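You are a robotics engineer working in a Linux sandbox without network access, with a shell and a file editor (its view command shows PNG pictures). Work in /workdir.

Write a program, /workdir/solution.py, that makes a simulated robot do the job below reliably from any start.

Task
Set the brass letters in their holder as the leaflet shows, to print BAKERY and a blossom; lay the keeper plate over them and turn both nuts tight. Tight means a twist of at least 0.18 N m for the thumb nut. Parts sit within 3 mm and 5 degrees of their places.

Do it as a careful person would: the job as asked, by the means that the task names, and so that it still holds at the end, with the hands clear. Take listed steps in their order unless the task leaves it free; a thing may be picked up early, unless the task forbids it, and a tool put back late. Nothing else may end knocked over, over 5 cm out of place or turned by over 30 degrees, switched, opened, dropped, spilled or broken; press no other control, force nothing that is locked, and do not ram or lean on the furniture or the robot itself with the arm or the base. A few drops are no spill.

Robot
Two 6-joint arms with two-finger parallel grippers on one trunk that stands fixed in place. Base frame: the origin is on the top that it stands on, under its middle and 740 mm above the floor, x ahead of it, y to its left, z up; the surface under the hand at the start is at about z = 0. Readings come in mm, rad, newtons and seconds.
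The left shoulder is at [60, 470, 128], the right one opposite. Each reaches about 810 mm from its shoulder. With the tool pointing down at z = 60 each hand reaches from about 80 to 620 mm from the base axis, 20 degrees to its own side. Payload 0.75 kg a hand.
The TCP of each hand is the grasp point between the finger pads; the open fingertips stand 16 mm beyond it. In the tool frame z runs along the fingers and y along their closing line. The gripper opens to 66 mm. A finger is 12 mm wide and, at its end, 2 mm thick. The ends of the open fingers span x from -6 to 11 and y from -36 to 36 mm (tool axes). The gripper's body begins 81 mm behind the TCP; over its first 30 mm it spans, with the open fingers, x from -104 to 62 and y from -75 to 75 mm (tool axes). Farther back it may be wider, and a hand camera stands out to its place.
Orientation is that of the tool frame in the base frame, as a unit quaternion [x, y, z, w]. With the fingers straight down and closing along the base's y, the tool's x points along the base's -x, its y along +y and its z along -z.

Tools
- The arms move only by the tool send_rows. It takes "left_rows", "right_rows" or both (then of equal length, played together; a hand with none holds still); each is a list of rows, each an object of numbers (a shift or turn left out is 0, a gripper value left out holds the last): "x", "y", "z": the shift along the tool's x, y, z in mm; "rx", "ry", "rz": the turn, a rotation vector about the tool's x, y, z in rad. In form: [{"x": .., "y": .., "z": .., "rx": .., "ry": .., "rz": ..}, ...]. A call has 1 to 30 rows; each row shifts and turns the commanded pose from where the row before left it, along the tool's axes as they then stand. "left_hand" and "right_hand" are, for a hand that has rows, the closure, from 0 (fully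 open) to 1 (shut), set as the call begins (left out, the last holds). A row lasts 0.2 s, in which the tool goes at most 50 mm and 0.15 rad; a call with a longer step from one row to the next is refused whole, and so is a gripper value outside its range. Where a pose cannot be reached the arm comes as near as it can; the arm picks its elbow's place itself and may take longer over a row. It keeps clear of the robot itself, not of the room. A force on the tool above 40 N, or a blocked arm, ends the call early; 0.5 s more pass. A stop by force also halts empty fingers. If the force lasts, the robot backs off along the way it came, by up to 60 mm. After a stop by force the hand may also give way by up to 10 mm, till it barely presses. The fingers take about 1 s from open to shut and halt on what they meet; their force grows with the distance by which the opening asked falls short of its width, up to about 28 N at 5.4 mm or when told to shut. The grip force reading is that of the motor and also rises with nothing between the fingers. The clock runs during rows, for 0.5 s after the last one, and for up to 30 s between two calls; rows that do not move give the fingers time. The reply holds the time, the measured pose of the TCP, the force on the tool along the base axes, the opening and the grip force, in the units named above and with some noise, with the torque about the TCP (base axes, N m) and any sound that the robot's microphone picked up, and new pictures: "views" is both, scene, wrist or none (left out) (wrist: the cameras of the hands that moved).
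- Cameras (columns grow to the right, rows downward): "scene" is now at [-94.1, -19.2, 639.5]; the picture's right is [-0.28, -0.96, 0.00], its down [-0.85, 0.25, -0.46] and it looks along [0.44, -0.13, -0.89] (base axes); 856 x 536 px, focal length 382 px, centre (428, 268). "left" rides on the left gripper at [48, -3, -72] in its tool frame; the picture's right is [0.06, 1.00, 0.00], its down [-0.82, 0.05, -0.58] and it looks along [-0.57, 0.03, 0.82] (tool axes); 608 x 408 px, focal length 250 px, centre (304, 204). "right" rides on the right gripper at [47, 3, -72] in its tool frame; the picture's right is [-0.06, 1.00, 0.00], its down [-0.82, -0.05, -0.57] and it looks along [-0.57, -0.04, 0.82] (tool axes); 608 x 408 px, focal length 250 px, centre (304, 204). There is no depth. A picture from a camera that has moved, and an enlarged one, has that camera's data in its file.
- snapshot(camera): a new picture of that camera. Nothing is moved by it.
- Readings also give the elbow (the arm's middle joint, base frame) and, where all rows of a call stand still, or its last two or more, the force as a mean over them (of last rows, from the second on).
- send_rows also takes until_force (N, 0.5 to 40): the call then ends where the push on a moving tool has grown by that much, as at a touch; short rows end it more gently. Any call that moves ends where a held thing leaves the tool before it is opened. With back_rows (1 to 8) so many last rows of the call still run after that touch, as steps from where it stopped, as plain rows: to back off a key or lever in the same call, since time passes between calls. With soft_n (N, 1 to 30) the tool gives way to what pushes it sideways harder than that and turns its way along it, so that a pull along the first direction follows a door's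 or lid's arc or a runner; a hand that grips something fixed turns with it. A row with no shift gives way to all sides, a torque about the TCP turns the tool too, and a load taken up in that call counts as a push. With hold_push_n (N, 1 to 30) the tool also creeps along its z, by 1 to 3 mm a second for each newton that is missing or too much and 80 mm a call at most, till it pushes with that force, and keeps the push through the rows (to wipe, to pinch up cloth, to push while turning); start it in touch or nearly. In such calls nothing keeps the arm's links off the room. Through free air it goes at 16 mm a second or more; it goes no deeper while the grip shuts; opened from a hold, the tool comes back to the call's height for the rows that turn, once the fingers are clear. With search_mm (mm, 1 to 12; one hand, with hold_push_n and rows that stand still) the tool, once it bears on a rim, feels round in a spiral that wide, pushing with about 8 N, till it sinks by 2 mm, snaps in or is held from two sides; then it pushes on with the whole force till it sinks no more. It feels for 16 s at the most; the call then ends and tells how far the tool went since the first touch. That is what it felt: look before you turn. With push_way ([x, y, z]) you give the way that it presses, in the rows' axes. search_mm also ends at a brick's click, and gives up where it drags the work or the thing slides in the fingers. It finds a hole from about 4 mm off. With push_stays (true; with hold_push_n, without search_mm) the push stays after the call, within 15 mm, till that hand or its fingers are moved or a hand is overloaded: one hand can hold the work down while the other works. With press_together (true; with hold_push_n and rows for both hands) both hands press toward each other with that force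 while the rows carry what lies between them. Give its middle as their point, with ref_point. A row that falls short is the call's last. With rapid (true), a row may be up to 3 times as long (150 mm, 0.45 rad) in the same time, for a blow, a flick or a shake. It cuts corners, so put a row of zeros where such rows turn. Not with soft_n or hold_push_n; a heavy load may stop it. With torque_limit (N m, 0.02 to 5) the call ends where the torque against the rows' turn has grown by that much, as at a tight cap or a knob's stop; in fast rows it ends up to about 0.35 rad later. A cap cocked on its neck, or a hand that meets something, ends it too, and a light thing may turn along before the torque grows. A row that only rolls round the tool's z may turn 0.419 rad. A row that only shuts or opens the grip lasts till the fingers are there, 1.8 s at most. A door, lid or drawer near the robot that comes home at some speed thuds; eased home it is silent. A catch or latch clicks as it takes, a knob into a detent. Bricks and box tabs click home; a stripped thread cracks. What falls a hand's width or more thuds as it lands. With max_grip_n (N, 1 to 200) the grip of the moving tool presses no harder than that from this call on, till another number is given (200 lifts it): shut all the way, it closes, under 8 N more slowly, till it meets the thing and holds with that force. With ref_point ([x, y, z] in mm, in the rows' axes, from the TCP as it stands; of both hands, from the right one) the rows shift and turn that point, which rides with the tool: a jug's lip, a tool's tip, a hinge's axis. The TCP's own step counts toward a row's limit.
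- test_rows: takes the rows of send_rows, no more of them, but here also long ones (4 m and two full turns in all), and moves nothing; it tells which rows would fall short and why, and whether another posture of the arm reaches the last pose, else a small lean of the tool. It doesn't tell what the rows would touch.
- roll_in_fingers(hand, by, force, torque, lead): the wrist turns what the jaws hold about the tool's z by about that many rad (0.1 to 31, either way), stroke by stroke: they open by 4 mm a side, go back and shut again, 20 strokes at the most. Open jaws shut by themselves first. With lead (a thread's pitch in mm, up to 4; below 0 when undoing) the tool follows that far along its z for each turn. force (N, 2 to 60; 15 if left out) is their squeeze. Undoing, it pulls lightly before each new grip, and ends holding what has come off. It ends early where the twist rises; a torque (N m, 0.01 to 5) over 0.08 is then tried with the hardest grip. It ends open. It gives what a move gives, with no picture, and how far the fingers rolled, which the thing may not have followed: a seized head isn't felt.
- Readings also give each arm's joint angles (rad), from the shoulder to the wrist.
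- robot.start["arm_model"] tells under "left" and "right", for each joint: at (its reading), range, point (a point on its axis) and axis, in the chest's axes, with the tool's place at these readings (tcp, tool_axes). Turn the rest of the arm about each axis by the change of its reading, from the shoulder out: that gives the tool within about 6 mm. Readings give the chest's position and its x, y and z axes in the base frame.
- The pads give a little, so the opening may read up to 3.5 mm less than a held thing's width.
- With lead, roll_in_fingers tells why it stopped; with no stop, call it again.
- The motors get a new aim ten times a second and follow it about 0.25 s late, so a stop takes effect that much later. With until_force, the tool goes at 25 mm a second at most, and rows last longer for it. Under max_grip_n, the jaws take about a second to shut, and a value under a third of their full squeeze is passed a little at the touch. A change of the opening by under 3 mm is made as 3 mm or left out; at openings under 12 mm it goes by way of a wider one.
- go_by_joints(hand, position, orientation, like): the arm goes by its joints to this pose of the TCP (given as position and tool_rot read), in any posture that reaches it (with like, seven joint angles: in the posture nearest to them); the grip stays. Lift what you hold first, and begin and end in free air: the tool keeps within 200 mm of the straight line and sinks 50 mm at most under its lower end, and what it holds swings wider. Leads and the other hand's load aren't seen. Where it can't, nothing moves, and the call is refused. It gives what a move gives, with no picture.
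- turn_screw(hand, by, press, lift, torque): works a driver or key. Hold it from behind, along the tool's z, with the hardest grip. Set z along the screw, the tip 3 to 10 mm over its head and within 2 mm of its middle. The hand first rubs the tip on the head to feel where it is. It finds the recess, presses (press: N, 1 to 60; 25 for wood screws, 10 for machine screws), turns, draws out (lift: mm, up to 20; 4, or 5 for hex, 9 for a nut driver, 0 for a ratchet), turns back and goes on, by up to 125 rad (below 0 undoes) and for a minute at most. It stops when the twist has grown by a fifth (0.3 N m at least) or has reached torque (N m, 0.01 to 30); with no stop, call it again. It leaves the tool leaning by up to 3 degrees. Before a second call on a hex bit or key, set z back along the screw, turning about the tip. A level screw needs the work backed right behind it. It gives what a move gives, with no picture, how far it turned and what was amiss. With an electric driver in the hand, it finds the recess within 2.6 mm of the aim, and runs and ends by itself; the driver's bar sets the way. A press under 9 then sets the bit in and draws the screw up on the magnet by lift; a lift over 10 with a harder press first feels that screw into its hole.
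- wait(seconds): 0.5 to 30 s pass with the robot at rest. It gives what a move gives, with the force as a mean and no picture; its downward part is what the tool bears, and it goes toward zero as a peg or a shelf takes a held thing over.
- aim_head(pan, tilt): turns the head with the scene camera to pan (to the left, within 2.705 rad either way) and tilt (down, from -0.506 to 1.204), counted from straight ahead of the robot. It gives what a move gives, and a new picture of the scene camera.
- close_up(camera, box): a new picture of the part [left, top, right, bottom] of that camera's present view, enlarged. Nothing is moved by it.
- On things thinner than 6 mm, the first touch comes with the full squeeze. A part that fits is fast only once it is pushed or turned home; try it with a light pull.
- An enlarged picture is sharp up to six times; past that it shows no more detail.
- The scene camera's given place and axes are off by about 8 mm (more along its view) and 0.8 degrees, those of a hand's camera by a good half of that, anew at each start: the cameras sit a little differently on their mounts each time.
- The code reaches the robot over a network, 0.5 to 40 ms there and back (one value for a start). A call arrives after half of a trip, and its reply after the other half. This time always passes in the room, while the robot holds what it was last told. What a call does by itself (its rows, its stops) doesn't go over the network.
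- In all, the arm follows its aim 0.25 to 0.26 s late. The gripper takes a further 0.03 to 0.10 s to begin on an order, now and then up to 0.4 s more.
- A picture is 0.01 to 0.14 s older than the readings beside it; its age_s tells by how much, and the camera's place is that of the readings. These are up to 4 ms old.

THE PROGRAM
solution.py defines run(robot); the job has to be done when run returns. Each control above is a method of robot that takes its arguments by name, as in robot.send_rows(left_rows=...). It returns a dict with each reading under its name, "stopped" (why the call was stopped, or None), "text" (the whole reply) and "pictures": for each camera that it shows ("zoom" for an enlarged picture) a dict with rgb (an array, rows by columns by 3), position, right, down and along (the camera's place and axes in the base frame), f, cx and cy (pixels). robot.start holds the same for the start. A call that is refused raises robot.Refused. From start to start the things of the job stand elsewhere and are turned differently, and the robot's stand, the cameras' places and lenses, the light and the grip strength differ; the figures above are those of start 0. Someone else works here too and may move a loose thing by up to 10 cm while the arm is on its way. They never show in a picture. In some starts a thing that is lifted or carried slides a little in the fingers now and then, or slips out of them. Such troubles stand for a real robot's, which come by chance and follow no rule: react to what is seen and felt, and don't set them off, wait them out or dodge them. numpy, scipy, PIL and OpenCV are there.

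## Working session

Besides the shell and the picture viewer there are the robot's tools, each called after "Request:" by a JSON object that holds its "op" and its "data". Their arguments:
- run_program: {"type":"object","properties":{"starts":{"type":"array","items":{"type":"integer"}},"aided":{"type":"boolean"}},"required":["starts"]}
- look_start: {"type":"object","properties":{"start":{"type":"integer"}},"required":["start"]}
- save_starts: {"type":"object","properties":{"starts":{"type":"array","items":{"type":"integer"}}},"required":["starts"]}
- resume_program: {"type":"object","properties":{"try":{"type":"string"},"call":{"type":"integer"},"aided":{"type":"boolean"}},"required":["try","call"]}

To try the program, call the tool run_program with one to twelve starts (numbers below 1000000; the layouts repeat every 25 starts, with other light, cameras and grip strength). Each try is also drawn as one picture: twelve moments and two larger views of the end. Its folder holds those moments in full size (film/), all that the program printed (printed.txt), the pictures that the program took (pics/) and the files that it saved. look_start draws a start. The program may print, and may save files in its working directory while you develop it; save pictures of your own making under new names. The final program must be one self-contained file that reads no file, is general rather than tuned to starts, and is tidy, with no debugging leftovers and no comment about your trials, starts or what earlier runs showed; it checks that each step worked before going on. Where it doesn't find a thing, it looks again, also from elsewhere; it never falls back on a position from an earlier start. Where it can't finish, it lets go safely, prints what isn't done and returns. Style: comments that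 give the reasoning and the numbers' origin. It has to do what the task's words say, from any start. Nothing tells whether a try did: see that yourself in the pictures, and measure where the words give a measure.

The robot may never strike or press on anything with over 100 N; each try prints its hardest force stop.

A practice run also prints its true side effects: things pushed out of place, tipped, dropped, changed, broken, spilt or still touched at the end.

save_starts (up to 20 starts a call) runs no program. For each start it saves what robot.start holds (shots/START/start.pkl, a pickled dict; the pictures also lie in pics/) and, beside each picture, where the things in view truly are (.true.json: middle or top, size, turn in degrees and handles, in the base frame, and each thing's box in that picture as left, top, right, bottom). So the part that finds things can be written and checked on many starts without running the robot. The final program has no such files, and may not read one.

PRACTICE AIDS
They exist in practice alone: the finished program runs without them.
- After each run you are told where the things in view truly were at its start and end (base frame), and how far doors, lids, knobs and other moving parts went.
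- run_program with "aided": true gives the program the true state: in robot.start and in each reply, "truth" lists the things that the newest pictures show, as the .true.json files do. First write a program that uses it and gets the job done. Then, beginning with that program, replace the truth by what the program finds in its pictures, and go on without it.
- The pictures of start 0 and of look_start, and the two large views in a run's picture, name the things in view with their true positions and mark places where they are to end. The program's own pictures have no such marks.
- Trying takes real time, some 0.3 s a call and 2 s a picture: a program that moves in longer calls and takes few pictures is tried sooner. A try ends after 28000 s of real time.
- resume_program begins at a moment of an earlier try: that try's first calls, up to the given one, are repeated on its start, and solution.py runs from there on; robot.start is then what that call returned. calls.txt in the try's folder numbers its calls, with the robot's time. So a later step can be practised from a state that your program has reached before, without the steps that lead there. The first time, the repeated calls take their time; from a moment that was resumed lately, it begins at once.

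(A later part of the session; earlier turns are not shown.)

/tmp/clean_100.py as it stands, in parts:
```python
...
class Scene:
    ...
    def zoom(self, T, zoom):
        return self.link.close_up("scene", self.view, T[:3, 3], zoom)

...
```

Request:
{"op": "run_program", "data": {"starts": [210,211,212,213,214,215,216,217,218,219,220,221]}}

```text
start 210: the program ran to its end; ended at 1273 s after 700 calls; force stops 0; side effects: none; picture: runs/100_start210/film.png
truly, at the start (base frame, mm): letter b block middle [202.0, 290.0, 12.0], turned 10.0 degrees; letter a block middle [36.0, -158.0, 12.0], turned 11.0 degrees; letter k block middle [83.0, 206.0, 12.0], turned -45.0 degrees; letter e block middle [99.0, 160.0, 12.0], turned -87.0 degrees; letter r block middle [193.0, -299.0, 12.0], turned 141.0 degrees; letter y block middle [265.0, 132.0, 12.0], turned -110.0 degrees; blossom block middle [258.0, -272.0, 12.0], turned -14.0 degrees; keeper plate middle [293.0, -114.0, 17.0], turned -89.0 degrees; thumb nut middle [79.0, -49.0, 5.0], turned 31.0 degrees; thumb nut middle [18.0, -301.0, 5.0], turned -155.0 degrees; leaflet middle [473.0, -109.0, 133.0], turned -96.0 degrees; keeper rest middle [293.0, -114.0, 7.0], turned -89.0 degrees; type holder middle [160.0, -110.0, 20.0], turned -90.0 degrees; gold foil reel middle [560.0, -440.0, 50.0], turned 90.0 degrees; letter p block middle [70.0, 80.0, 12.0], turned -86.0 degrees; letter f block middle [80.0, -380.0, 12.0], turned -85.0 degrees
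truly, at the end (base frame, mm): letter b block middle [159.0, -171.0, 26.0], turned -90.0 degrees; letter a block middle [159.0, -152.0, 26.0], turned -90.0 degrees; letter k block middle [159.0, -131.0, 26.0], turned -90.0 degrees; letter e block middle [159.0, -112.0, 26.0], turned -90.0 degrees; letter r block middle [159.0, -93.0, 26.0], turned -90.0 degrees; letter y block middle [159.0, -73.0, 26.0], turned -90.0 degrees; blossom block middle [159.0, -53.0, 26.0], turned -90.0 degrees; keeper plate middle [159.0, -111.0, 24.0], turned -90.0 degrees; thumb nut middle [159.0, -8.0, 32.0], turned 178.0 degrees; thumb nut middle [159.0, -213.0, 32.0], turned -173.0 degrees; cake slice blank right side middle [217.0, 643.0, 1.0], turned to -0.0 degrees (shut 90.0, open 0.0); letter f block middle [80.0, -380.0, 12.0], turned -85.0 degrees; cake slice blank right ear middle [109.0, 610.0, 1.0], turned to -0.0 degrees (shut 107.0, open 0.0); cake slice blank middle [207.0, 700.0, 1.0], turned -90.0 degrees; silver foil reel middle [540.0, -520.0, 30.0], turned 90.0 degrees; gold foil reel middle [560.0, -440.0, 50.0], turned 90.0 degrees
truly, parts that move: cake slice blank right side turns from 90 (shut) to 0 (open) degrees: -0 at the start, -0 to -0 on the way, -0 at the end; cake slice blank right ear turns from 107 (shut) to 0 (open) degrees: -0 at the start, -0 to -0 on the way, -0 at the end
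Trying again: the B is not where it was.
Done.

start 211: the program ran to its end; ended at 1135 s after 644 calls; force stops 0; side effects: none; picture: runs/100_start211/film.png
truly, at the start (base frame, mm): letter b block middle [228.0, 61.0, 12.0], turned -2.0 degrees; letter a block middle [30.0, -234.0, 12.0], turned -177.0 degrees; letter k block middle [118.0, 243.0, 12.0], turned 165.0 degrees; letter e block middle [211.0, 227.0, 12.0], turned -110.0 degrees; letter r block middle [224.0, 3.0, 12.0], turned 158.0 degrees; letter y block middle [294.0, 104.0, 12.0], turned 152.0 degrees; blossom block middle [129.0, -332.0, 12.0], turned -90.0 degrees; keeper plate middle [288.0, -71.0, 17.0], turned -89.0 degrees; thumb nut middle [0.0, 186.0, 5.0], turned -18.0 degrees; thumb nut middle [334.0, -383.0, 5.0], turned -101.0 degrees; leaflet middle [447.0, -110.0, 133.0], turned -92.0 degrees; keeper rest middle [288.0, -71.0, 7.0], turned -89.0 degrees; type holder middle [160.0, -110.0, 20.0], turned -90.0 degrees; letter p block middle [70.0, 80.0, 12.0], turned -86.0 degrees; letter f block middle [80.0, -380.0, 12.0], turned -85.0 degrees; gold foil reel middle [560.0, -440.0, 50.0], turned 90.0 degrees
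truly, at the end (base frame, mm): letter b block middle [159.0, -171.0, 26.0], turned -90.0 degrees; letter a block middle [159.0, -152.0, 26.0], turned -90.0 degrees; letter k block middle [159.0, -131.0, 26.0], turned -90.0 degrees; letter e block middle [159.0, -112.0, 26.0], turned -90.0 degrees; letter r block middle [159.0, -93.0, 26.0], turned -90.0 degrees; letter y block middle [159.0, -74.0, 26.0], turned -90.0 degrees; blossom block middle [159.0, -54.0, 26.0], turned -90.0 degrees; keeper plate middle [160.0, -110.0, 24.0], turned -90.0 degrees; thumb nut middle [159.0, -8.0, 32.0], turned 116.0 degrees; thumb nut middle [159.0, -213.0, 32.0], turned 103.0 degrees; cake slice blank right side middle [218.0, 642.0, 1.0], turned to -0.0 degrees (shut 90.0, open 0.0); letter f block middle [80.0, -380.0, 12.0], turned -85.0 degrees; cake slice blank right ear middle [109.0, 610.0, 1.0], turned to -0.0 degrees (shut 107.0, open 0.0); cake slice blank middle [208.0, 700.0, 1.0], turned -90.0 degrees; silver foil reel middle [540.0, -520.0, 30.0], turned 90.0 degrees; gold foil reel middle [560.0, -440.0, 50.0], turned 90.0 degrees
truly, parts that move: cake slice blank right side turns from 90 (shut) to 0 (open) degrees: -0 at the start, -0 to -0 on the way, -0 at the end; cake slice blank right ear turns from 107 (shut) to 0 (open) degrees: -0 at the start, -0 to -0 on the way, -0 at the end
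Done.

start 212: the program ran to its end; ended at 1395 s after 764 calls; force stops 0; side effects: none; picture: runs/100_start212/film.png
truly, at the start (base frame, mm): letter b block middle [223.0, 257.0, 12.0], turned -64.0 degrees; letter a block middle [54.0, -280.0, 12.0], turned 107.0 degrees; letter k block middle [220.0, 135.0, 12.0], turned -65.0 degrees; letter e block middle [135.0, 196.0, 12.0], turned -153.0 degrees; letter r block middle [363.0, -153.0, 12.0], turned 17.0 degrees; letter y block middle [73.0, 355.0, 12.0], turned 146.0 degrees; blossom block middle [299.0, -373.0, 12.0], turned -130.0 degrees; keeper plate middle [265.0, -108.0, 17.0], turned -97.0 degrees; thumb nut middle [136.0, 132.0, 5.0], turned 72.0 degrees; thumb nut middle [202.0, -356.0, 5.0], turned -128.0 degrees; keeper rest middle [265.0, -108.0, 7.0], turned -97.0 degrees; leaflet middle [509.0, -63.0, 133.0], turned -85.0 degrees; type holder middle [160.0, -110.0, 20.0], turned -90.0 degrees; letter p block middle [70.0, 80.0, 12.0], turned -86.0 degrees; letter f block middle [80.0, -380.0, 12.0], turned -85.0 degrees; gold foil reel middle [560.0, -440.0, 50.0], turned 90.0 degrees
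truly, at the end (base frame, mm): letter b block middle [159.0, -171.0, 26.0], turned -90.0 degrees; letter a block middle [159.0, -152.0, 26.0], turned -90.0 degrees; letter k block middle [159.0, -131.0, 26.0], turned -90.0 degrees; letter e block middle [159.0, -112.0, 26.0], turned -90.0 degrees; letter r block middle [159.0, -93.0, 26.0], turned -90.0 degrees; letter y block middle [159.0, -73.0, 26.0], turned -90.0 degrees; blossom block middle [159.0, -54.0, 26.0], turned -90.0 degrees; keeper plate middle [159.0, -110.0, 24.0], turned -90.0 degrees; thumb nut middle [160.0, -8.0, 32.0], turned 162.0 degrees; thumb nut middle [159.0, -213.0, 32.0], turned -70.0 degrees; cake slice blank right side middle [217.0, 643.0, 1.0], turned to -0.0 degrees (shut 90.0, open 0.0); letter f block middle [80.0, -380.0, 12.0], turned -85.0 degrees; cake slice blank right ear middle [109.0, 610.0, 1.0], turned to -0.0 degrees (shut 107.0, open 0.0); cake slice blank middle [207.0, 700.0, 1.0], turned -90.0 degrees; silver foil reel middle [540.0, -520.0, 30.0], turned 90.0 degrees; gold foil reel middle [560.0, -440.0, 50.0], turned 90.0 degrees
truly, parts that move: cake slice blank right side turns from 90 (shut) to 0 (open) degrees: -0 at the start, -0 to -0 on the way, -0 at the end; cake slice blank right ear turns from 107 (shut) to 0 (open) degrees: -0 at the start, -0 to -0 on the way, -0 at the end
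Trying again: the Y sits badly in the fingers.
Trying again: the stud's tip is not in sight.
Done.

start 213: the program ran to its end; ended at 1387 s after 843 calls; force stops 0; side effects: none; picture: runs/100_start213/film.png
truly, at the start (base frame, mm): letter b block middle [150.0, 193.0, 12.0], turned -45.0 degrees; letter a block middle [241.0, -248.0, 12.0], turned -23.0 degrees; letter k block middle [163.0, 69.0, 12.0], turned 51.0 degrees; letter e block middle [128.0, 249.0, 12.0], turned 104.0 degrees; letter r block middle [7.0, -187.0, 12.0], turned -4.0 degrees; letter y block middle [263.0, 151.0, 12.0], turned -96.0 degrees; blossom block middle [153.0, -314.0, 12.0], turned -127.0 degrees; keeper plate middle [221.0, -82.0, 17.0], turned -92.0 degrees; thumb nut middle [34.0, 146.0, 5.0], turned 145.0 degrees; thumb nut middle [178.0, -386.0, 5.0], turned 12.0 degrees; leaflet middle [395.0, -142.0, 133.0], turned -87.0 degrees; keeper rest middle [221.0, -82.0, 7.0], turned -92.0 degrees; gold foil reel middle [510.0, -440.0, 50.0], turned 90.0 degrees; type holder middle [110.0, -110.0, 20.0], turned -90.0 degrees; silver foil reel middle [490.0, -520.0, 30.0], turned 90.0 degrees; letter p block middle [20.0, 80.0, 12.0], turned -86.0 degrees
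truly, at the end (base frame, mm): letter b block middle [109.0, -171.0, 26.0], turned -90.0 degrees; letter a block middle [109.0, -152.0, 26.0], turned -90.0 degrees; letter k block middle [109.0, -131.0, 26.0], turned -90.0 degrees; letter e block middle [109.0, -112.0, 26.0], turned -90.0 degrees; letter r block middle [109.0, -93.0, 26.0], turned -90.0 degrees; letter y block middle [109.0, -74.0, 26.0], turned -90.0 degrees; blossom block middle [109.0, -54.0, 26.0], turned -90.0 degrees; keeper plate middle [109.0, -111.0, 24.0], turned -90.0 degrees; thumb nut middle [109.0, -8.0, 32.0], turned 148.0 degrees; thumb nut middle [109.0, -213.0, 32.0], turned 22.0 degrees; cake slice blank right side middle [168.0, 642.0, 1.0], turned to -0.0 degrees (shut 90.0, open 0.0); silver foil reel middle [490.0, -520.0, 30.0], turned 90.0 degrees; gold foil reel middle [510.0, -440.0, 50.0], turned 90.0 degrees; leaflet middle [459.0, 700.0, 133.0], turned -90.0 degrees; cake slice blank right ear middle [59.0, 610.0, 1.0], turned to -0.0 degrees (shut 107.0, open 0.0); letter f block middle [30.0, -380.0, 12.0], turned -85.0 degrees
truly, parts that move: cake slice blank right ear turns from 107 (shut) to 0 (open) degrees: -0 at the start, -0 to -0 on the way, -0 at the end; cake slice blank right side turns from 90 (shut) to 0 (open) degrees: -0 at the start, -0 to -0 on the way, -0 at the end
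Trying again: the right arm stopped in row 4 (right hand): the held thing left the tool.
Done.

start 214: the program ran to its end; ended at 1336 s after 771 calls; force stops 0; side effects: none; picture: runs/100_start214/film.png
truly, at the start (base frame, mm): letter b block middle [165.0, 238.0, 12.0], turned 40.0 degrees; letter a block middle [300.0, -363.0, 12.0], turned 15.0 degrees; letter k block middle [165.0, 154.0, 12.0], turned -177.0 degrees; letter e block middle [325.0, 92.0, 12.0], turned 87.0 degrees; letter r block middle [259.0, -266.0, 12.0], turned 3.0 degrees; letter y block middle [12.0, 341.0, 12.0], turned -44.0 degrees; blossom block middle [45.0, -287.0, 12.0], turned -172.0 degrees; keeper plate middle [251.0, -23.0, 17.0], turned -95.0 degrees; thumb nut middle [328.0, -81.0, 5.0], turned 19.0 degrees; thumb nut middle [228.0, -338.0, 5.0], turned 45.0 degrees; keeper rest middle [251.0, -23.0, 7.0], turned -95.0 degrees; type holder middle [160.0, -60.0, 20.0], turned -90.0 degrees; leaflet middle [474.0, -124.0, 133.0], turned -87.0 degrees; letter p block middle [70.0, 130.0, 12.0], turned -86.0 degrees; letter f block middle [80.0, -330.0, 12.0], turned -85.0 degrees; gold foil reel middle [560.0, -390.0, 50.0], turned 90.0 degrees
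truly, at the end (base frame, mm): letter b block middle [159.0, -121.0, 26.0], turned -90.0 degrees; letter a block middle [159.0, -102.0, 26.0], turned -90.0 degrees; letter k block middle [159.0, -81.0, 26.0], turned -90.0 degrees; letter e block middle [159.0, -62.0, 26.0], turned -90.0 degrees; letter r block middle [159.0, -43.0, 26.0], turned -90.0 degrees; letter y block middle [159.0, -24.0, 26.0], turned -90.0 degrees; blossom block middle [159.0, -4.0, 26.0], turned -90.0 degrees; keeper plate middle [160.0, -62.0, 24.0], turned -90.0 degrees; thumb nut middle [159.0, 42.0, 32.0], turned -60.0 degrees; thumb nut middle [159.0, -163.0, 32.0], turned 26.0 degrees; cake slice blank right side middle [218.0, 692.0, 1.0], turned to -0.0 degrees (shut 90.0, open 0.0); letter f block middle [80.0, -330.0, 12.0], turned -85.0 degrees; cake slice blank right ear middle [109.0, 660.0, 1.0], turned to -0.0 degrees (shut 107.0, open 0.0); silver foil reel middle [540.0, -470.0, 30.0], turned 90.0 degrees; gold foil reel middle [560.0, -390.0, 50.0], turned 90.0 degrees; brown slice lid middle [307.0, -759.0, 16.0], turned -170.0 degrees
truly, parts that move: cake slice blank right side turns from 90 (shut) to 0 (open) degrees: -0 at the start, -0 to -0 on the way, -0 at the end; cake slice blank right ear turns from 107 (shut) to 0 (open) degrees: -0 at the start, -0 to -0 on the way, -0 at the end
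Trying again: the right arm stopped in row 9 (right hand): the held thing left the tool.
Trying again: the right arm stopped in row 4 (right hand): the held thing left the tool.
Done.

start 215: the program ran to its end; ended at 2338 s after 1373 calls; force stops 0; side effects: none; picture: runs/100_start215/film.png
truly, at the start (base frame, mm): letter b block middle [221.0, 98.0, 12.0], turned 98.0 degrees; letter a block middle [-62.0, -54.0, 12.0], turned -167.0 degrees; letter k block middle [45.0, 220.0, 12.0], turned -53.0 degrees; letter e block middle [183.0, -14.0, 12.0], turned -163.0 degrees; letter r block middle [209.0, -389.0, 12.0], turned -139.0 degrees; letter y block middle [210.0, 193.0, 12.0], turned 31.0 degrees; blossom block middle [162.0, -246.0, 12.0], turned -56.0 degrees; keeper plate middle [254.0, -46.0, 17.0], turned -89.0 degrees; thumb nut middle [322.0, 153.0, 5.0], turned -37.0 degrees; thumb nut middle [-31.0, -332.0, 5.0], turned -57.0 degrees; leaflet middle [437.0, -117.0, 133.0], turned -96.0 degrees; keeper rest middle [254.0, -46.0, 7.0], turned -89.0 degrees; type holder middle [110.0, -60.0, 20.0], turned -90.0 degrees; gold foil reel middle [510.0, -390.0, 50.0], turned 90.0 degrees; letter p block middle [20.0, 130.0, 12.0], turned -86.0 degrees; letter f block middle [30.0, -330.0, 12.0], turned -85.0 degrees
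truly, at the end (base frame, mm): letter b block middle [110.0, -120.0, 26.0], turned -90.0 degrees; letter a block middle [110.0, -102.0, 26.0], turned -90.0 degrees; letter k block middle [110.0, -81.0, 26.0], turned -90.0 degrees; letter e block middle [110.0, -62.0, 26.0], turned -90.0 degrees; letter r block middle [110.0, -43.0, 26.0], turned -90.0 degrees; letter y block middle [110.0, -23.0, 26.0], turned -90.0 degrees; blossom block middle [110.0, -3.0, 26.0], turned -90.0 degrees; keeper plate middle [111.0, -60.0, 24.0], turned -90.0 degrees; thumb nut middle [110.0, 42.0, 32.0], turned 86.0 degrees; thumb nut middle [110.0, -163.0, 32.0], turned -78.0 degrees; silver foil reel middle [490.0, -470.0, 30.0], turned 90.0 degrees; gold foil reel middle [510.0, -390.0, 50.0], turned 90.0 degrees; letter f block middle [30.0, -330.0, 12.0], turned -85.0 degrees; brown slice lid middle [257.0, -759.0, 16.0], turned -170.0 degrees; leaflet middle [458.0, 750.0, 133.0], turned -90.0 degrees; leaflet middle [437.0, -117.0, 133.0], turned -96.0 degrees
Trying again: the left arm stopped in row 4 (left hand): the held thing left the tool.
Trying again: the right arm stopped in row 4 (right hand): the held thing left the tool.
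Trying again: the right arm stopped in row 4 (right hand): the held thing left the tool.
Trying again: the left arm stopped in row 23 (left hand): the held thing left the tool.
Trying again: the nut didn't come down.
Done.

start 216: the program ran to its end; ended at 1230 s after 686 calls; force stops 0; side effects: none; picture: runs/100_start216/film.png
truly, at the start (base frame, mm): letter b block middle [44.0, 220.0, 12.0], turned -90.0 degrees; letter a block middle [236.0, -286.0, 12.0], turned 82.0 degrees; letter k block middle [41.0, 120.0, 12.0], turned -59.0 degrees; letter e block middle [98.0, 128.0, 12.0], turned 132.0 degrees; letter r block middle [233.0, -93.0, 12.0], turned 170.0 degrees; letter y block middle [129.0, 79.0, 12.0], turned -108.0 degrees; blossom block middle [234.0, -388.0, 12.0], turned 157.0 degrees; keeper plate middle [317.0, -151.0, 17.0], turned -98.0 degrees; thumb nut middle [281.0, 184.0, 5.0], turned 113.0 degrees; thumb nut middle [215.0, -452.0, 5.0], turned 15.0 degrees; keeper rest middle [317.0, -151.0, 7.0], turned -98.0 degrees; leaflet middle [487.0, -28.0, 133.0], turned -92.0 degrees; type holder middle [160.0, -110.0, 20.0], turned -90.0 degrees; letter p block middle [70.0, 80.0, 12.0], turned -86.0 degrees; letter f block middle [80.0, -380.0, 12.0], turned -85.0 degrees; gold foil reel middle [560.0, -440.0, 50.0], turned 90.0 degrees
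truly, at the end (base frame, mm): letter b block middle [159.0, -171.0, 26.0], turned -90.0 degrees; letter a block middle [159.0, -152.0, 26.0], turned -90.0 degrees; letter k block middle [159.0, -131.0, 26.0], turned -90.0 degrees; letter e block middle [159.0, -112.0, 26.0], turned -90.0 degrees; letter r block middle [159.0, -93.0, 26.0], turned -90.0 degrees; letter y block middle [159.0, -73.0, 26.0], turned -90.0 degrees; blossom block middle [159.0, -54.0, 26.0], turned 90.0 degrees; keeper plate middle [160.0, -111.0, 24.0], turned -90.0 degrees; thumb nut middle [159.0, -8.0, 32.0], turned -176.0 degrees; thumb nut middle [159.0, -213.0, 32.0], turned 68.0 degrees; cake slice blank right side middle [217.0, 643.0, 1.0], turned to -0.0 degrees (shut 90.0, open 0.0); letter f block middle [80.0, -380.0, 12.0], turned -85.0 degrees; cake slice blank right ear middle [109.0, 610.0, 1.0], turned to -0.0 degrees (shut 107.0, open 0.0); cake slice blank middle [207.0, 700.0, 1.0], turned -90.0 degrees; silver foil reel middle [540.0, -520.0, 30.0], turned 90.0 degrees; gold foil reel middle [560.0, -440.0, 50.0], turned 90.0 degrees
truly, parts that move: cake slice blank right side turns from 90 (shut) to 0 (open) degrees: -0 at the start, -0 to -0 on the way, -0 at the end; cake slice blank right ear turns from 107 (shut) to 0 (open) degrees: -0 at the start, -0 to -0 on the way, -0 at the end
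Done.

start 217: the program ran to its end; ended at 1255 s after 730 calls; force stops 0; side effects: none; picture: runs/100_start217/film.png
truly, at the start (base frame, mm): letter b block middle [143.0, 83.0, 12.0], turned -89.0 degrees; letter a block middle [278.0, -331.0, 12.0], turned 171.0 degrees; letter k block middle [-1.0, 114.0, 12.0], turned -107.0 degrees; letter e block middle [265.0, 93.0, 12.0], turned -64.0 degrees; letter r block middle [-2.0, -189.0, 12.0], turned 89.0 degrees; letter y block middle [49.0, 169.0, 12.0], turned 80.0 degrees; blossom block middle [50.0, -124.0, 12.0], turned -148.0 degrees; keeper plate middle [268.0, -110.0, 17.0], turned -90.0 degrees; thumb nut middle [315.0, 240.0, 5.0], turned 103.0 degrees; thumb nut middle [131.0, -311.0, 5.0], turned -63.0 degrees; leaflet middle [487.0, -128.0, 133.0], turned -94.0 degrees; keeper rest middle [268.0, -110.0, 7.0], turned -90.0 degrees; type holder middle [160.0, -110.0, 20.0], turned -90.0 degrees; letter p block middle [70.0, 80.0, 12.0], turned -86.0 degrees; letter f block middle [80.0, -380.0, 12.0], turned -85.0 degrees; gold foil reel middle [560.0, -440.0, 50.0], turned 90.0 degrees
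truly, at the end (base frame, mm): letter b block middle [159.0, -171.0, 26.0], turned -90.0 degrees; letter a block middle [159.0, -152.0, 26.0], turned -90.0 degrees; letter k block middle [159.0, -131.0, 26.0], turned -90.0 degrees; letter e block middle [159.0, -112.0, 26.0], turned -90.0 degrees; letter r block middle [159.0, -93.0, 26.0], turned -90.0 degrees; letter y block middle [159.0, -74.0, 26.0], turned -90.0 degrees; blossom block middle [159.0, -54.0, 26.0], turned -90.0 degrees; keeper plate middle [160.0, -110.0, 24.0], turned -90.0 degrees; thumb nut middle [159.0, -8.0, 32.0], turned 174.0 degrees; thumb nut middle [159.0, -213.0, 32.0], turned -87.0 degrees; cake slice blank right side middle [218.0, 642.0, 1.0], turned to -0.0 degrees (shut 90.0, open 0.0); letter f block middle [80.0, -380.0, 12.0], turned -85.0 degrees; cake slice blank right ear middle [109.0, 610.0, 1.0], turned to -0.0 degrees (shut 107.0, open 0.0); cake slice blank middle [208.0, 700.0, 1.0], turned -90.0 degrees; silver foil reel middle [540.0, -520.0, 30.0], turned 90.0 degrees; gold foil reel middle [560.0, -440.0, 50.0], turned 90.0 degrees
truly, parts that move: cake slice blank right side turns from 90 (shut) to 0 (open) degrees: -0 at the start, -0 to -0 on the way, -0 at the end; cake slice blank right ear turns from 107 (shut) to 0 (open) degrees: -0 at the start, -0 to -0 on the way, -0 at the end
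Trying again: the R is not where it was.
Done.

start 218: the program ran to its end; ended at 1598 s after 884 calls; force stops 0; side effects: none; picture: runs/100_start218/film.png
truly, at the start (base frame, mm): letter b block middle [230.0, -37.0, 12.0], turned 87.0 degrees; letter a block middle [36.0, -94.0, 12.0], turned -90.0 degrees; letter k block middle [54.0, 273.0, 12.0], turned 37.0 degrees; letter e block middle [82.0, 192.0, 12.0], turned 113.0 degrees; letter r block middle [226.0, -337.0, 12.0], turned -66.0 degrees; letter y block middle [31.0, 190.0, 12.0], turned -143.0 degrees; blossom block middle [28.0, -279.0, 12.0], turned 54.0 degrees; keeper plate middle [323.0, -108.0, 17.0], turned -82.0 degrees; thumb nut middle [217.0, 200.0, 5.0], turned -121.0 degrees; thumb nut middle [84.0, -279.0, 5.0], turned 116.0 degrees; keeper rest middle [323.0, -108.0, 7.0], turned -82.0 degrees; leaflet middle [496.0, -131.0, 133.0], turned -93.0 degrees; type holder middle [160.0, -110.0, 20.0], turned -90.0 degrees; letter p block middle [70.0, 80.0, 12.0], turned -86.0 degrees; letter f block middle [80.0, -380.0, 12.0], turned -85.0 degrees; gold foil reel middle [560.0, -440.0, 50.0], turned 90.0 degrees
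truly, at the end (base frame, mm): letter b block middle [159.0, -171.0, 26.0], turned -90.0 degrees; letter a block middle [159.0, -152.0, 26.0], turned -90.0 degrees; letter k block middle [159.0, -131.0, 26.0], turned -90.0 degrees; letter e block middle [159.0, -112.0, 26.0], turned -90.0 degrees; letter r block middle [159.0, -93.0, 26.0], turned -90.0 degrees; letter y block middle [159.0, -74.0, 26.0], turned -90.0 degrees; blossom block middle [159.0, -54.0, 26.0], turned 90.0 degrees; keeper plate middle [160.0, -110.0, 24.0], turned -90.0 degrees; thumb nut middle [159.0, -8.0, 32.0], turned -42.0 degrees; thumb nut middle [159.0, -213.0, 32.0], turned 84.0 degrees; cake slice blank right side middle [218.0, 642.0, 1.0], turned to -0.0 degrees (shut 90.0, open 0.0); letter f block middle [80.0, -380.0, 12.0], turned -85.0 degrees; cake slice blank right ear middle [109.0, 610.0, 1.0], turned to -0.0 degrees (shut 107.0, open 0.0); cake slice blank middle [208.0, 700.0, 1.0], turned -90.0 degrees; silver foil reel middle [540.0, -520.0, 30.0], turned 90.0 degrees; gold foil reel middle [560.0, -440.0, 50.0], turned 90.0 degrees
truly, parts that move: cake slice blank right side turns from 90 (shut) to 0 (open) degrees: -0 at the start, -0 to -0 on the way, -0 at the end; cake slice blank right ear turns from 107 (shut) to 0 (open) degrees: -0 at the start, -0 to -0 on the way, -0 at the end
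Trying again: the right arm stopped in row 14 (right hand): the held thing left the tool.
Trying again: the right arm stopped in row 4 (right hand): the held thing left the tool.
Trying again: the right arm stopped in row 4 (right hand): the held thing left the tool.
Done.

start 219: the program ran to its end; ended at 1201 s after 681 calls; force stops 0; side effects: none; picture: runs/100_start219/film.png
truly, at the start (base frame, mm): letter b block middle [253.0, -47.0, 12.0], turned -100.0 degrees; letter a block middle [205.0, -274.0, 12.0], turned 168.0 degrees; letter k block middle [189.0, 154.0, 12.0], turned 7.0 degrees; letter e block middle [53.0, -123.0, 12.0], turned -92.0 degrees; letter r block middle [1.0, -123.0, 12.0], turned -20.0 degrees; letter y block middle [22.0, 145.0, 12.0], turned -156.0 degrees; blossom block middle [422.0, -348.0, 12.0], turned 50.0 degrees; keeper plate middle [276.0, -214.0, 17.0], turned -93.0 degrees; thumb nut middle [185.0, 233.0, 5.0], turned 121.0 degrees; thumb nut middle [218.0, -396.0, 5.0], turned -154.0 degrees; keeper rest middle [276.0, -214.0, 7.0], turned -93.0 degrees; leaflet middle [509.0, -45.0, 133.0], turned -91.0 degrees; type holder middle [160.0, -110.0, 20.0], turned -90.0 degrees; gold foil reel middle [560.0, -440.0, 50.0], turned 90.0 degrees; letter p block middle [70.0, 80.0, 12.0], turned -86.0 degrees; letter f block middle [80.0, -380.0, 12.0], turned -85.0 degrees
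truly, at the end (base frame, mm): letter b block middle [159.0, -171.0, 26.0], turned -90.0 degrees; letter a block middle [159.0, -152.0, 26.0], turned -90.0 degrees; letter k block middle [159.0, -131.0, 26.0], turned -90.0 degrees; letter e block middle [160.0, -112.0, 26.0], turned -90.0 degrees; letter r block middle [159.0, -93.0, 26.0], turned -90.0 degrees; letter y block middle [159.0, -73.0, 26.0], turned -90.0 degrees; blossom block middle [159.0, -54.0, 26.0], turned -90.0 degrees; keeper plate middle [159.0, -110.0, 24.0], turned -90.0 degrees; thumb nut middle [159.0, -8.0, 32.0], turned -153.0 degrees; thumb nut middle [159.0, -213.0, 32.0], turned 160.0 degrees; cake slice blank right side middle [217.0, 643.0, 1.0], turned to -0.0 degrees (shut 90.0, open 0.0); letter f block middle [80.0, -380.0, 12.0], turned -85.0 degrees; cake slice blank right ear middle [109.0, 610.0, 1.0], turned to -0.0 degrees (shut 107.0, open 0.0); cake slice blank middle [207.0, 700.0, 1.0], turned -90.0 degrees; silver foil reel middle [540.0, -520.0, 30.0], turned 90.0 degrees; keeper rest middle [274.0, -215.0, 7.0], turned -93.0 degrees
truly, parts that move: cake slice blank right side turns from 90 (shut) to 0 (open) degrees: -0 at the start, -0 to -0 on the way, -0 at the end; cake slice blank right ear turns from 107 (shut) to 0 (open) degrees: -0 at the start, -0 to -0 on the way, -0 at the end
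Trying again: the right arm stopped in row 10 (right hand): the held thing left the tool.
Trying again: the fingers missed the E.
Trying again: the right arm stopped in row 4 (right hand): the held thing left the tool.
Done.

start 220: the program ran to its end; ended at 1428 s after 845 calls; force stops 0; side effects: none; picture: runs/100_start220/film.png
truly, at the start (base frame, mm): letter b block middle [37.0, 127.0, 12.0], turned -28.0 degrees; letter a block middle [-14.0, -137.0, 12.0], turned 26.0 degrees; letter k block middle [119.0, 140.0, 12.0], turned 152.0 degrees; letter e block middle [238.0, 115.0, 12.0], turned -21.0 degrees; letter r block middle [18.0, -270.0, 12.0], turned -163.0 degrees; letter y block middle [128.0, 310.0, 12.0], turned 104.0 degrees; blossom block middle [257.0, -381.0, 12.0], turned 114.0 degrees; keeper plate middle [276.0, -171.0, 17.0], turned -81.0 degrees; thumb nut middle [120.0, 221.0, 5.0], turned 145.0 degrees; thumb nut middle [184.0, -340.0, 5.0], turned -23.0 degrees; leaflet middle [482.0, -66.0, 133.0], turned -82.0 degrees; gold foil reel middle [560.0, -440.0, 50.0], turned 90.0 degrees; keeper rest middle [276.0, -171.0, 7.0], turned -81.0 degrees; type holder middle [160.0, -110.0, 20.0], turned -90.0 degrees; silver foil reel middle [540.0, -520.0, 30.0], turned 90.0 degrees; letter f block middle [80.0, -380.0, 12.0], turned -85.0 degrees
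truly, at the end (base frame, mm): letter b block middle [160.0, -171.0, 26.0], turned -90.0 degrees; letter a block middle [159.0, -152.0, 26.0], turned -90.0 degrees; letter k block middle [159.0, -131.0, 26.0], turned -90.0 degrees; letter e block middle [159.0, -112.0, 26.0], turned -90.0 degrees; letter r block middle [159.0, -93.0, 26.0], turned -90.0 degrees; letter y block middle [159.0, -73.0, 26.0], turned -90.0 degrees; blossom block middle [159.0, -53.0, 26.0], turned 91.0 degrees; keeper plate middle [159.0, -110.0, 24.0], turned 90.0 degrees; thumb nut middle [159.0, -8.0, 32.0], turned 82.0 degrees; thumb nut middle [159.0, -213.0, 32.0], turned -45.0 degrees; cake slice blank right side middle [218.0, 642.0, 1.0], turned to -0.0 degrees (shut 90.0, open 0.0); letter f block middle [80.0, -380.0, 12.0], turned -85.0 degrees; cake slice blank right ear middle [109.0, 610.0, 1.0], turned to -0.0 degrees (shut 107.0, open 0.0); cake slice blank middle [208.0, 700.0, 1.0], turned -90.0 degrees; silver foil reel middle [540.0, -520.0, 30.0], turned 90.0 degrees; gold foil reel middle [560.0, -440.0, 50.0], turned 90.0 degrees
truly, parts that move: cake slice blank right side turns from 90 (shut) to 0 (open) degrees: -0 at the start, -0 to -0 on the way, -0 at the end; cake slice blank right ear turns from 107 (shut) to 0 (open) degrees: -0 at the start, -0 to -0 on the way, -0 at the end
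Trying again: the hand's camera doesn't make out the holder.
Trying again: the right arm stopped in row 4 (right hand): the held thing left the tool.
Trying again: the stud's tip is not in sight.
Trying again: the nut is not where it was.
Done.

start 221: the program ran to its end; ended at 2511 s after 1423 calls; force stops 0; side effects: none; picture: runs/100_start221/film.png
truly, at the start (base frame, mm): letter b block middle [208.0, 184.0, 12.0], turned 46.0 degrees; letter a block middle [144.0, -361.0, 12.0], turned -61.0 degrees; letter k block middle [97.0, 188.0, 12.0], turned 122.0 degrees; letter e block middle [4.0, 138.0, 12.0], turned 153.0 degrees; letter r block middle [270.0, -263.0, 12.0], turned 119.0 degrees; letter y block middle [312.0, 173.0, 12.0], turned 118.0 degrees; blossom block middle [21.0, -212.0, 12.0], turned 134.0 degrees; keeper plate middle [273.0, -61.0, 17.0], turned -78.0 degrees; thumb nut middle [264.0, 102.0, 5.0], turned 60.0 degrees; thumb nut middle [75.0, -200.0, 5.0], turned -48.0 degrees; leaflet middle [510.0, -172.0, 133.0], turned -94.0 degrees; keeper rest middle [273.0, -61.0, 7.0], turned -78.0 degrees; type holder middle [160.0, -110.0, 20.0], turned -90.0 degrees; letter p block middle [70.0, 80.0, 12.0], turned -86.0 degrees; gold foil reel middle [560.0, -440.0, 50.0], turned 90.0 degrees; letter f block middle [80.0, -380.0, 12.0], turned -85.0 degrees
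truly, at the end (base frame, mm): letter b block middle [159.0, -170.0, 26.0], turned -90.0 degrees; letter a block middle [159.0, -152.0, 26.0], turned -90.0 degrees; letter k block middle [159.0, -131.0, 26.0], turned -90.0 degrees; letter e block middle [159.0, -112.0, 26.0], turned -90.0 degrees; letter r block middle [159.0, -93.0, 26.0], turned -90.0 degrees; letter y block middle [159.0, -73.0, 26.0], turned -90.0 degrees; blossom block middle [159.0, -53.0, 26.0], turned 90.0 degrees; keeper plate middle [159.0, -110.0, 24.0], turned -90.0 degrees; thumb nut middle [160.0, -8.0, 32.0], turned 179.0 degrees; thumb nut middle [159.0, -213.0, 32.0], turned -68.0 degrees; cake slice blank right side middle [217.0, 643.0, 1.0], turned to -0.0 degrees (shut 90.0, open 0.0); letter f block middle [80.0, -380.0, 12.0], turned -85.0 degrees; cake slice blank right ear middle [109.0, 610.0, 1.0], turned to -0.0 degrees (shut 107.0, open 0.0); cake slice blank middle [207.0, 700.0, 1.0], turned -90.0 degrees; silver foil reel middle [540.0, -520.0, 30.0], turned 90.0 degrees; gold foil reel middle [560.0, -440.0, 50.0], turned 90.0 degrees
truly, parts that move: cake slice blank right side turns from 90 (shut) to 0 (open) degrees: -0 at the start, -0 to -0 on the way, -0 at the end; cake slice blank right ear turns from 107 (shut) to 0 (open) degrees: -0 at the start, -0 to -0 on the way, -0 at the end
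Trying again: the right arm stopped in row 4 (right hand): the held thing left the tool.
Trying again: the left arm stopped in row 4 (left hand): the held thing left the tool.
Trying again: the right arm stopped in row 4 (right hand): the held thing left the tool.
Trying again: the right arm stopped in row 4 (right hand): the held thing left the tool.
Trying again: the left arm stopped in row 1 (left hand): the held thing left the tool.
Trying again: the nut is not in sight.
Trying again: the nut didn't come down.
Done.
```

```bash
cd /workdir
python3 - <<'EOF'
import cv2, numpy as np, glob
ims=[]
for s in (215,220,221):
    f=sorted(glob.glob(f'runs/100_start{s}/pics/*zoom.png'), key=lambda f:int(f.split('/')[-1].split('_')[0]))
    ims.append(cv2.resize(cv2.imread(f[-1]),(642,402)))
cv2.imwrite('pics/a.png',np.hstack(ims))
EOF
```

```text
(no output)
```

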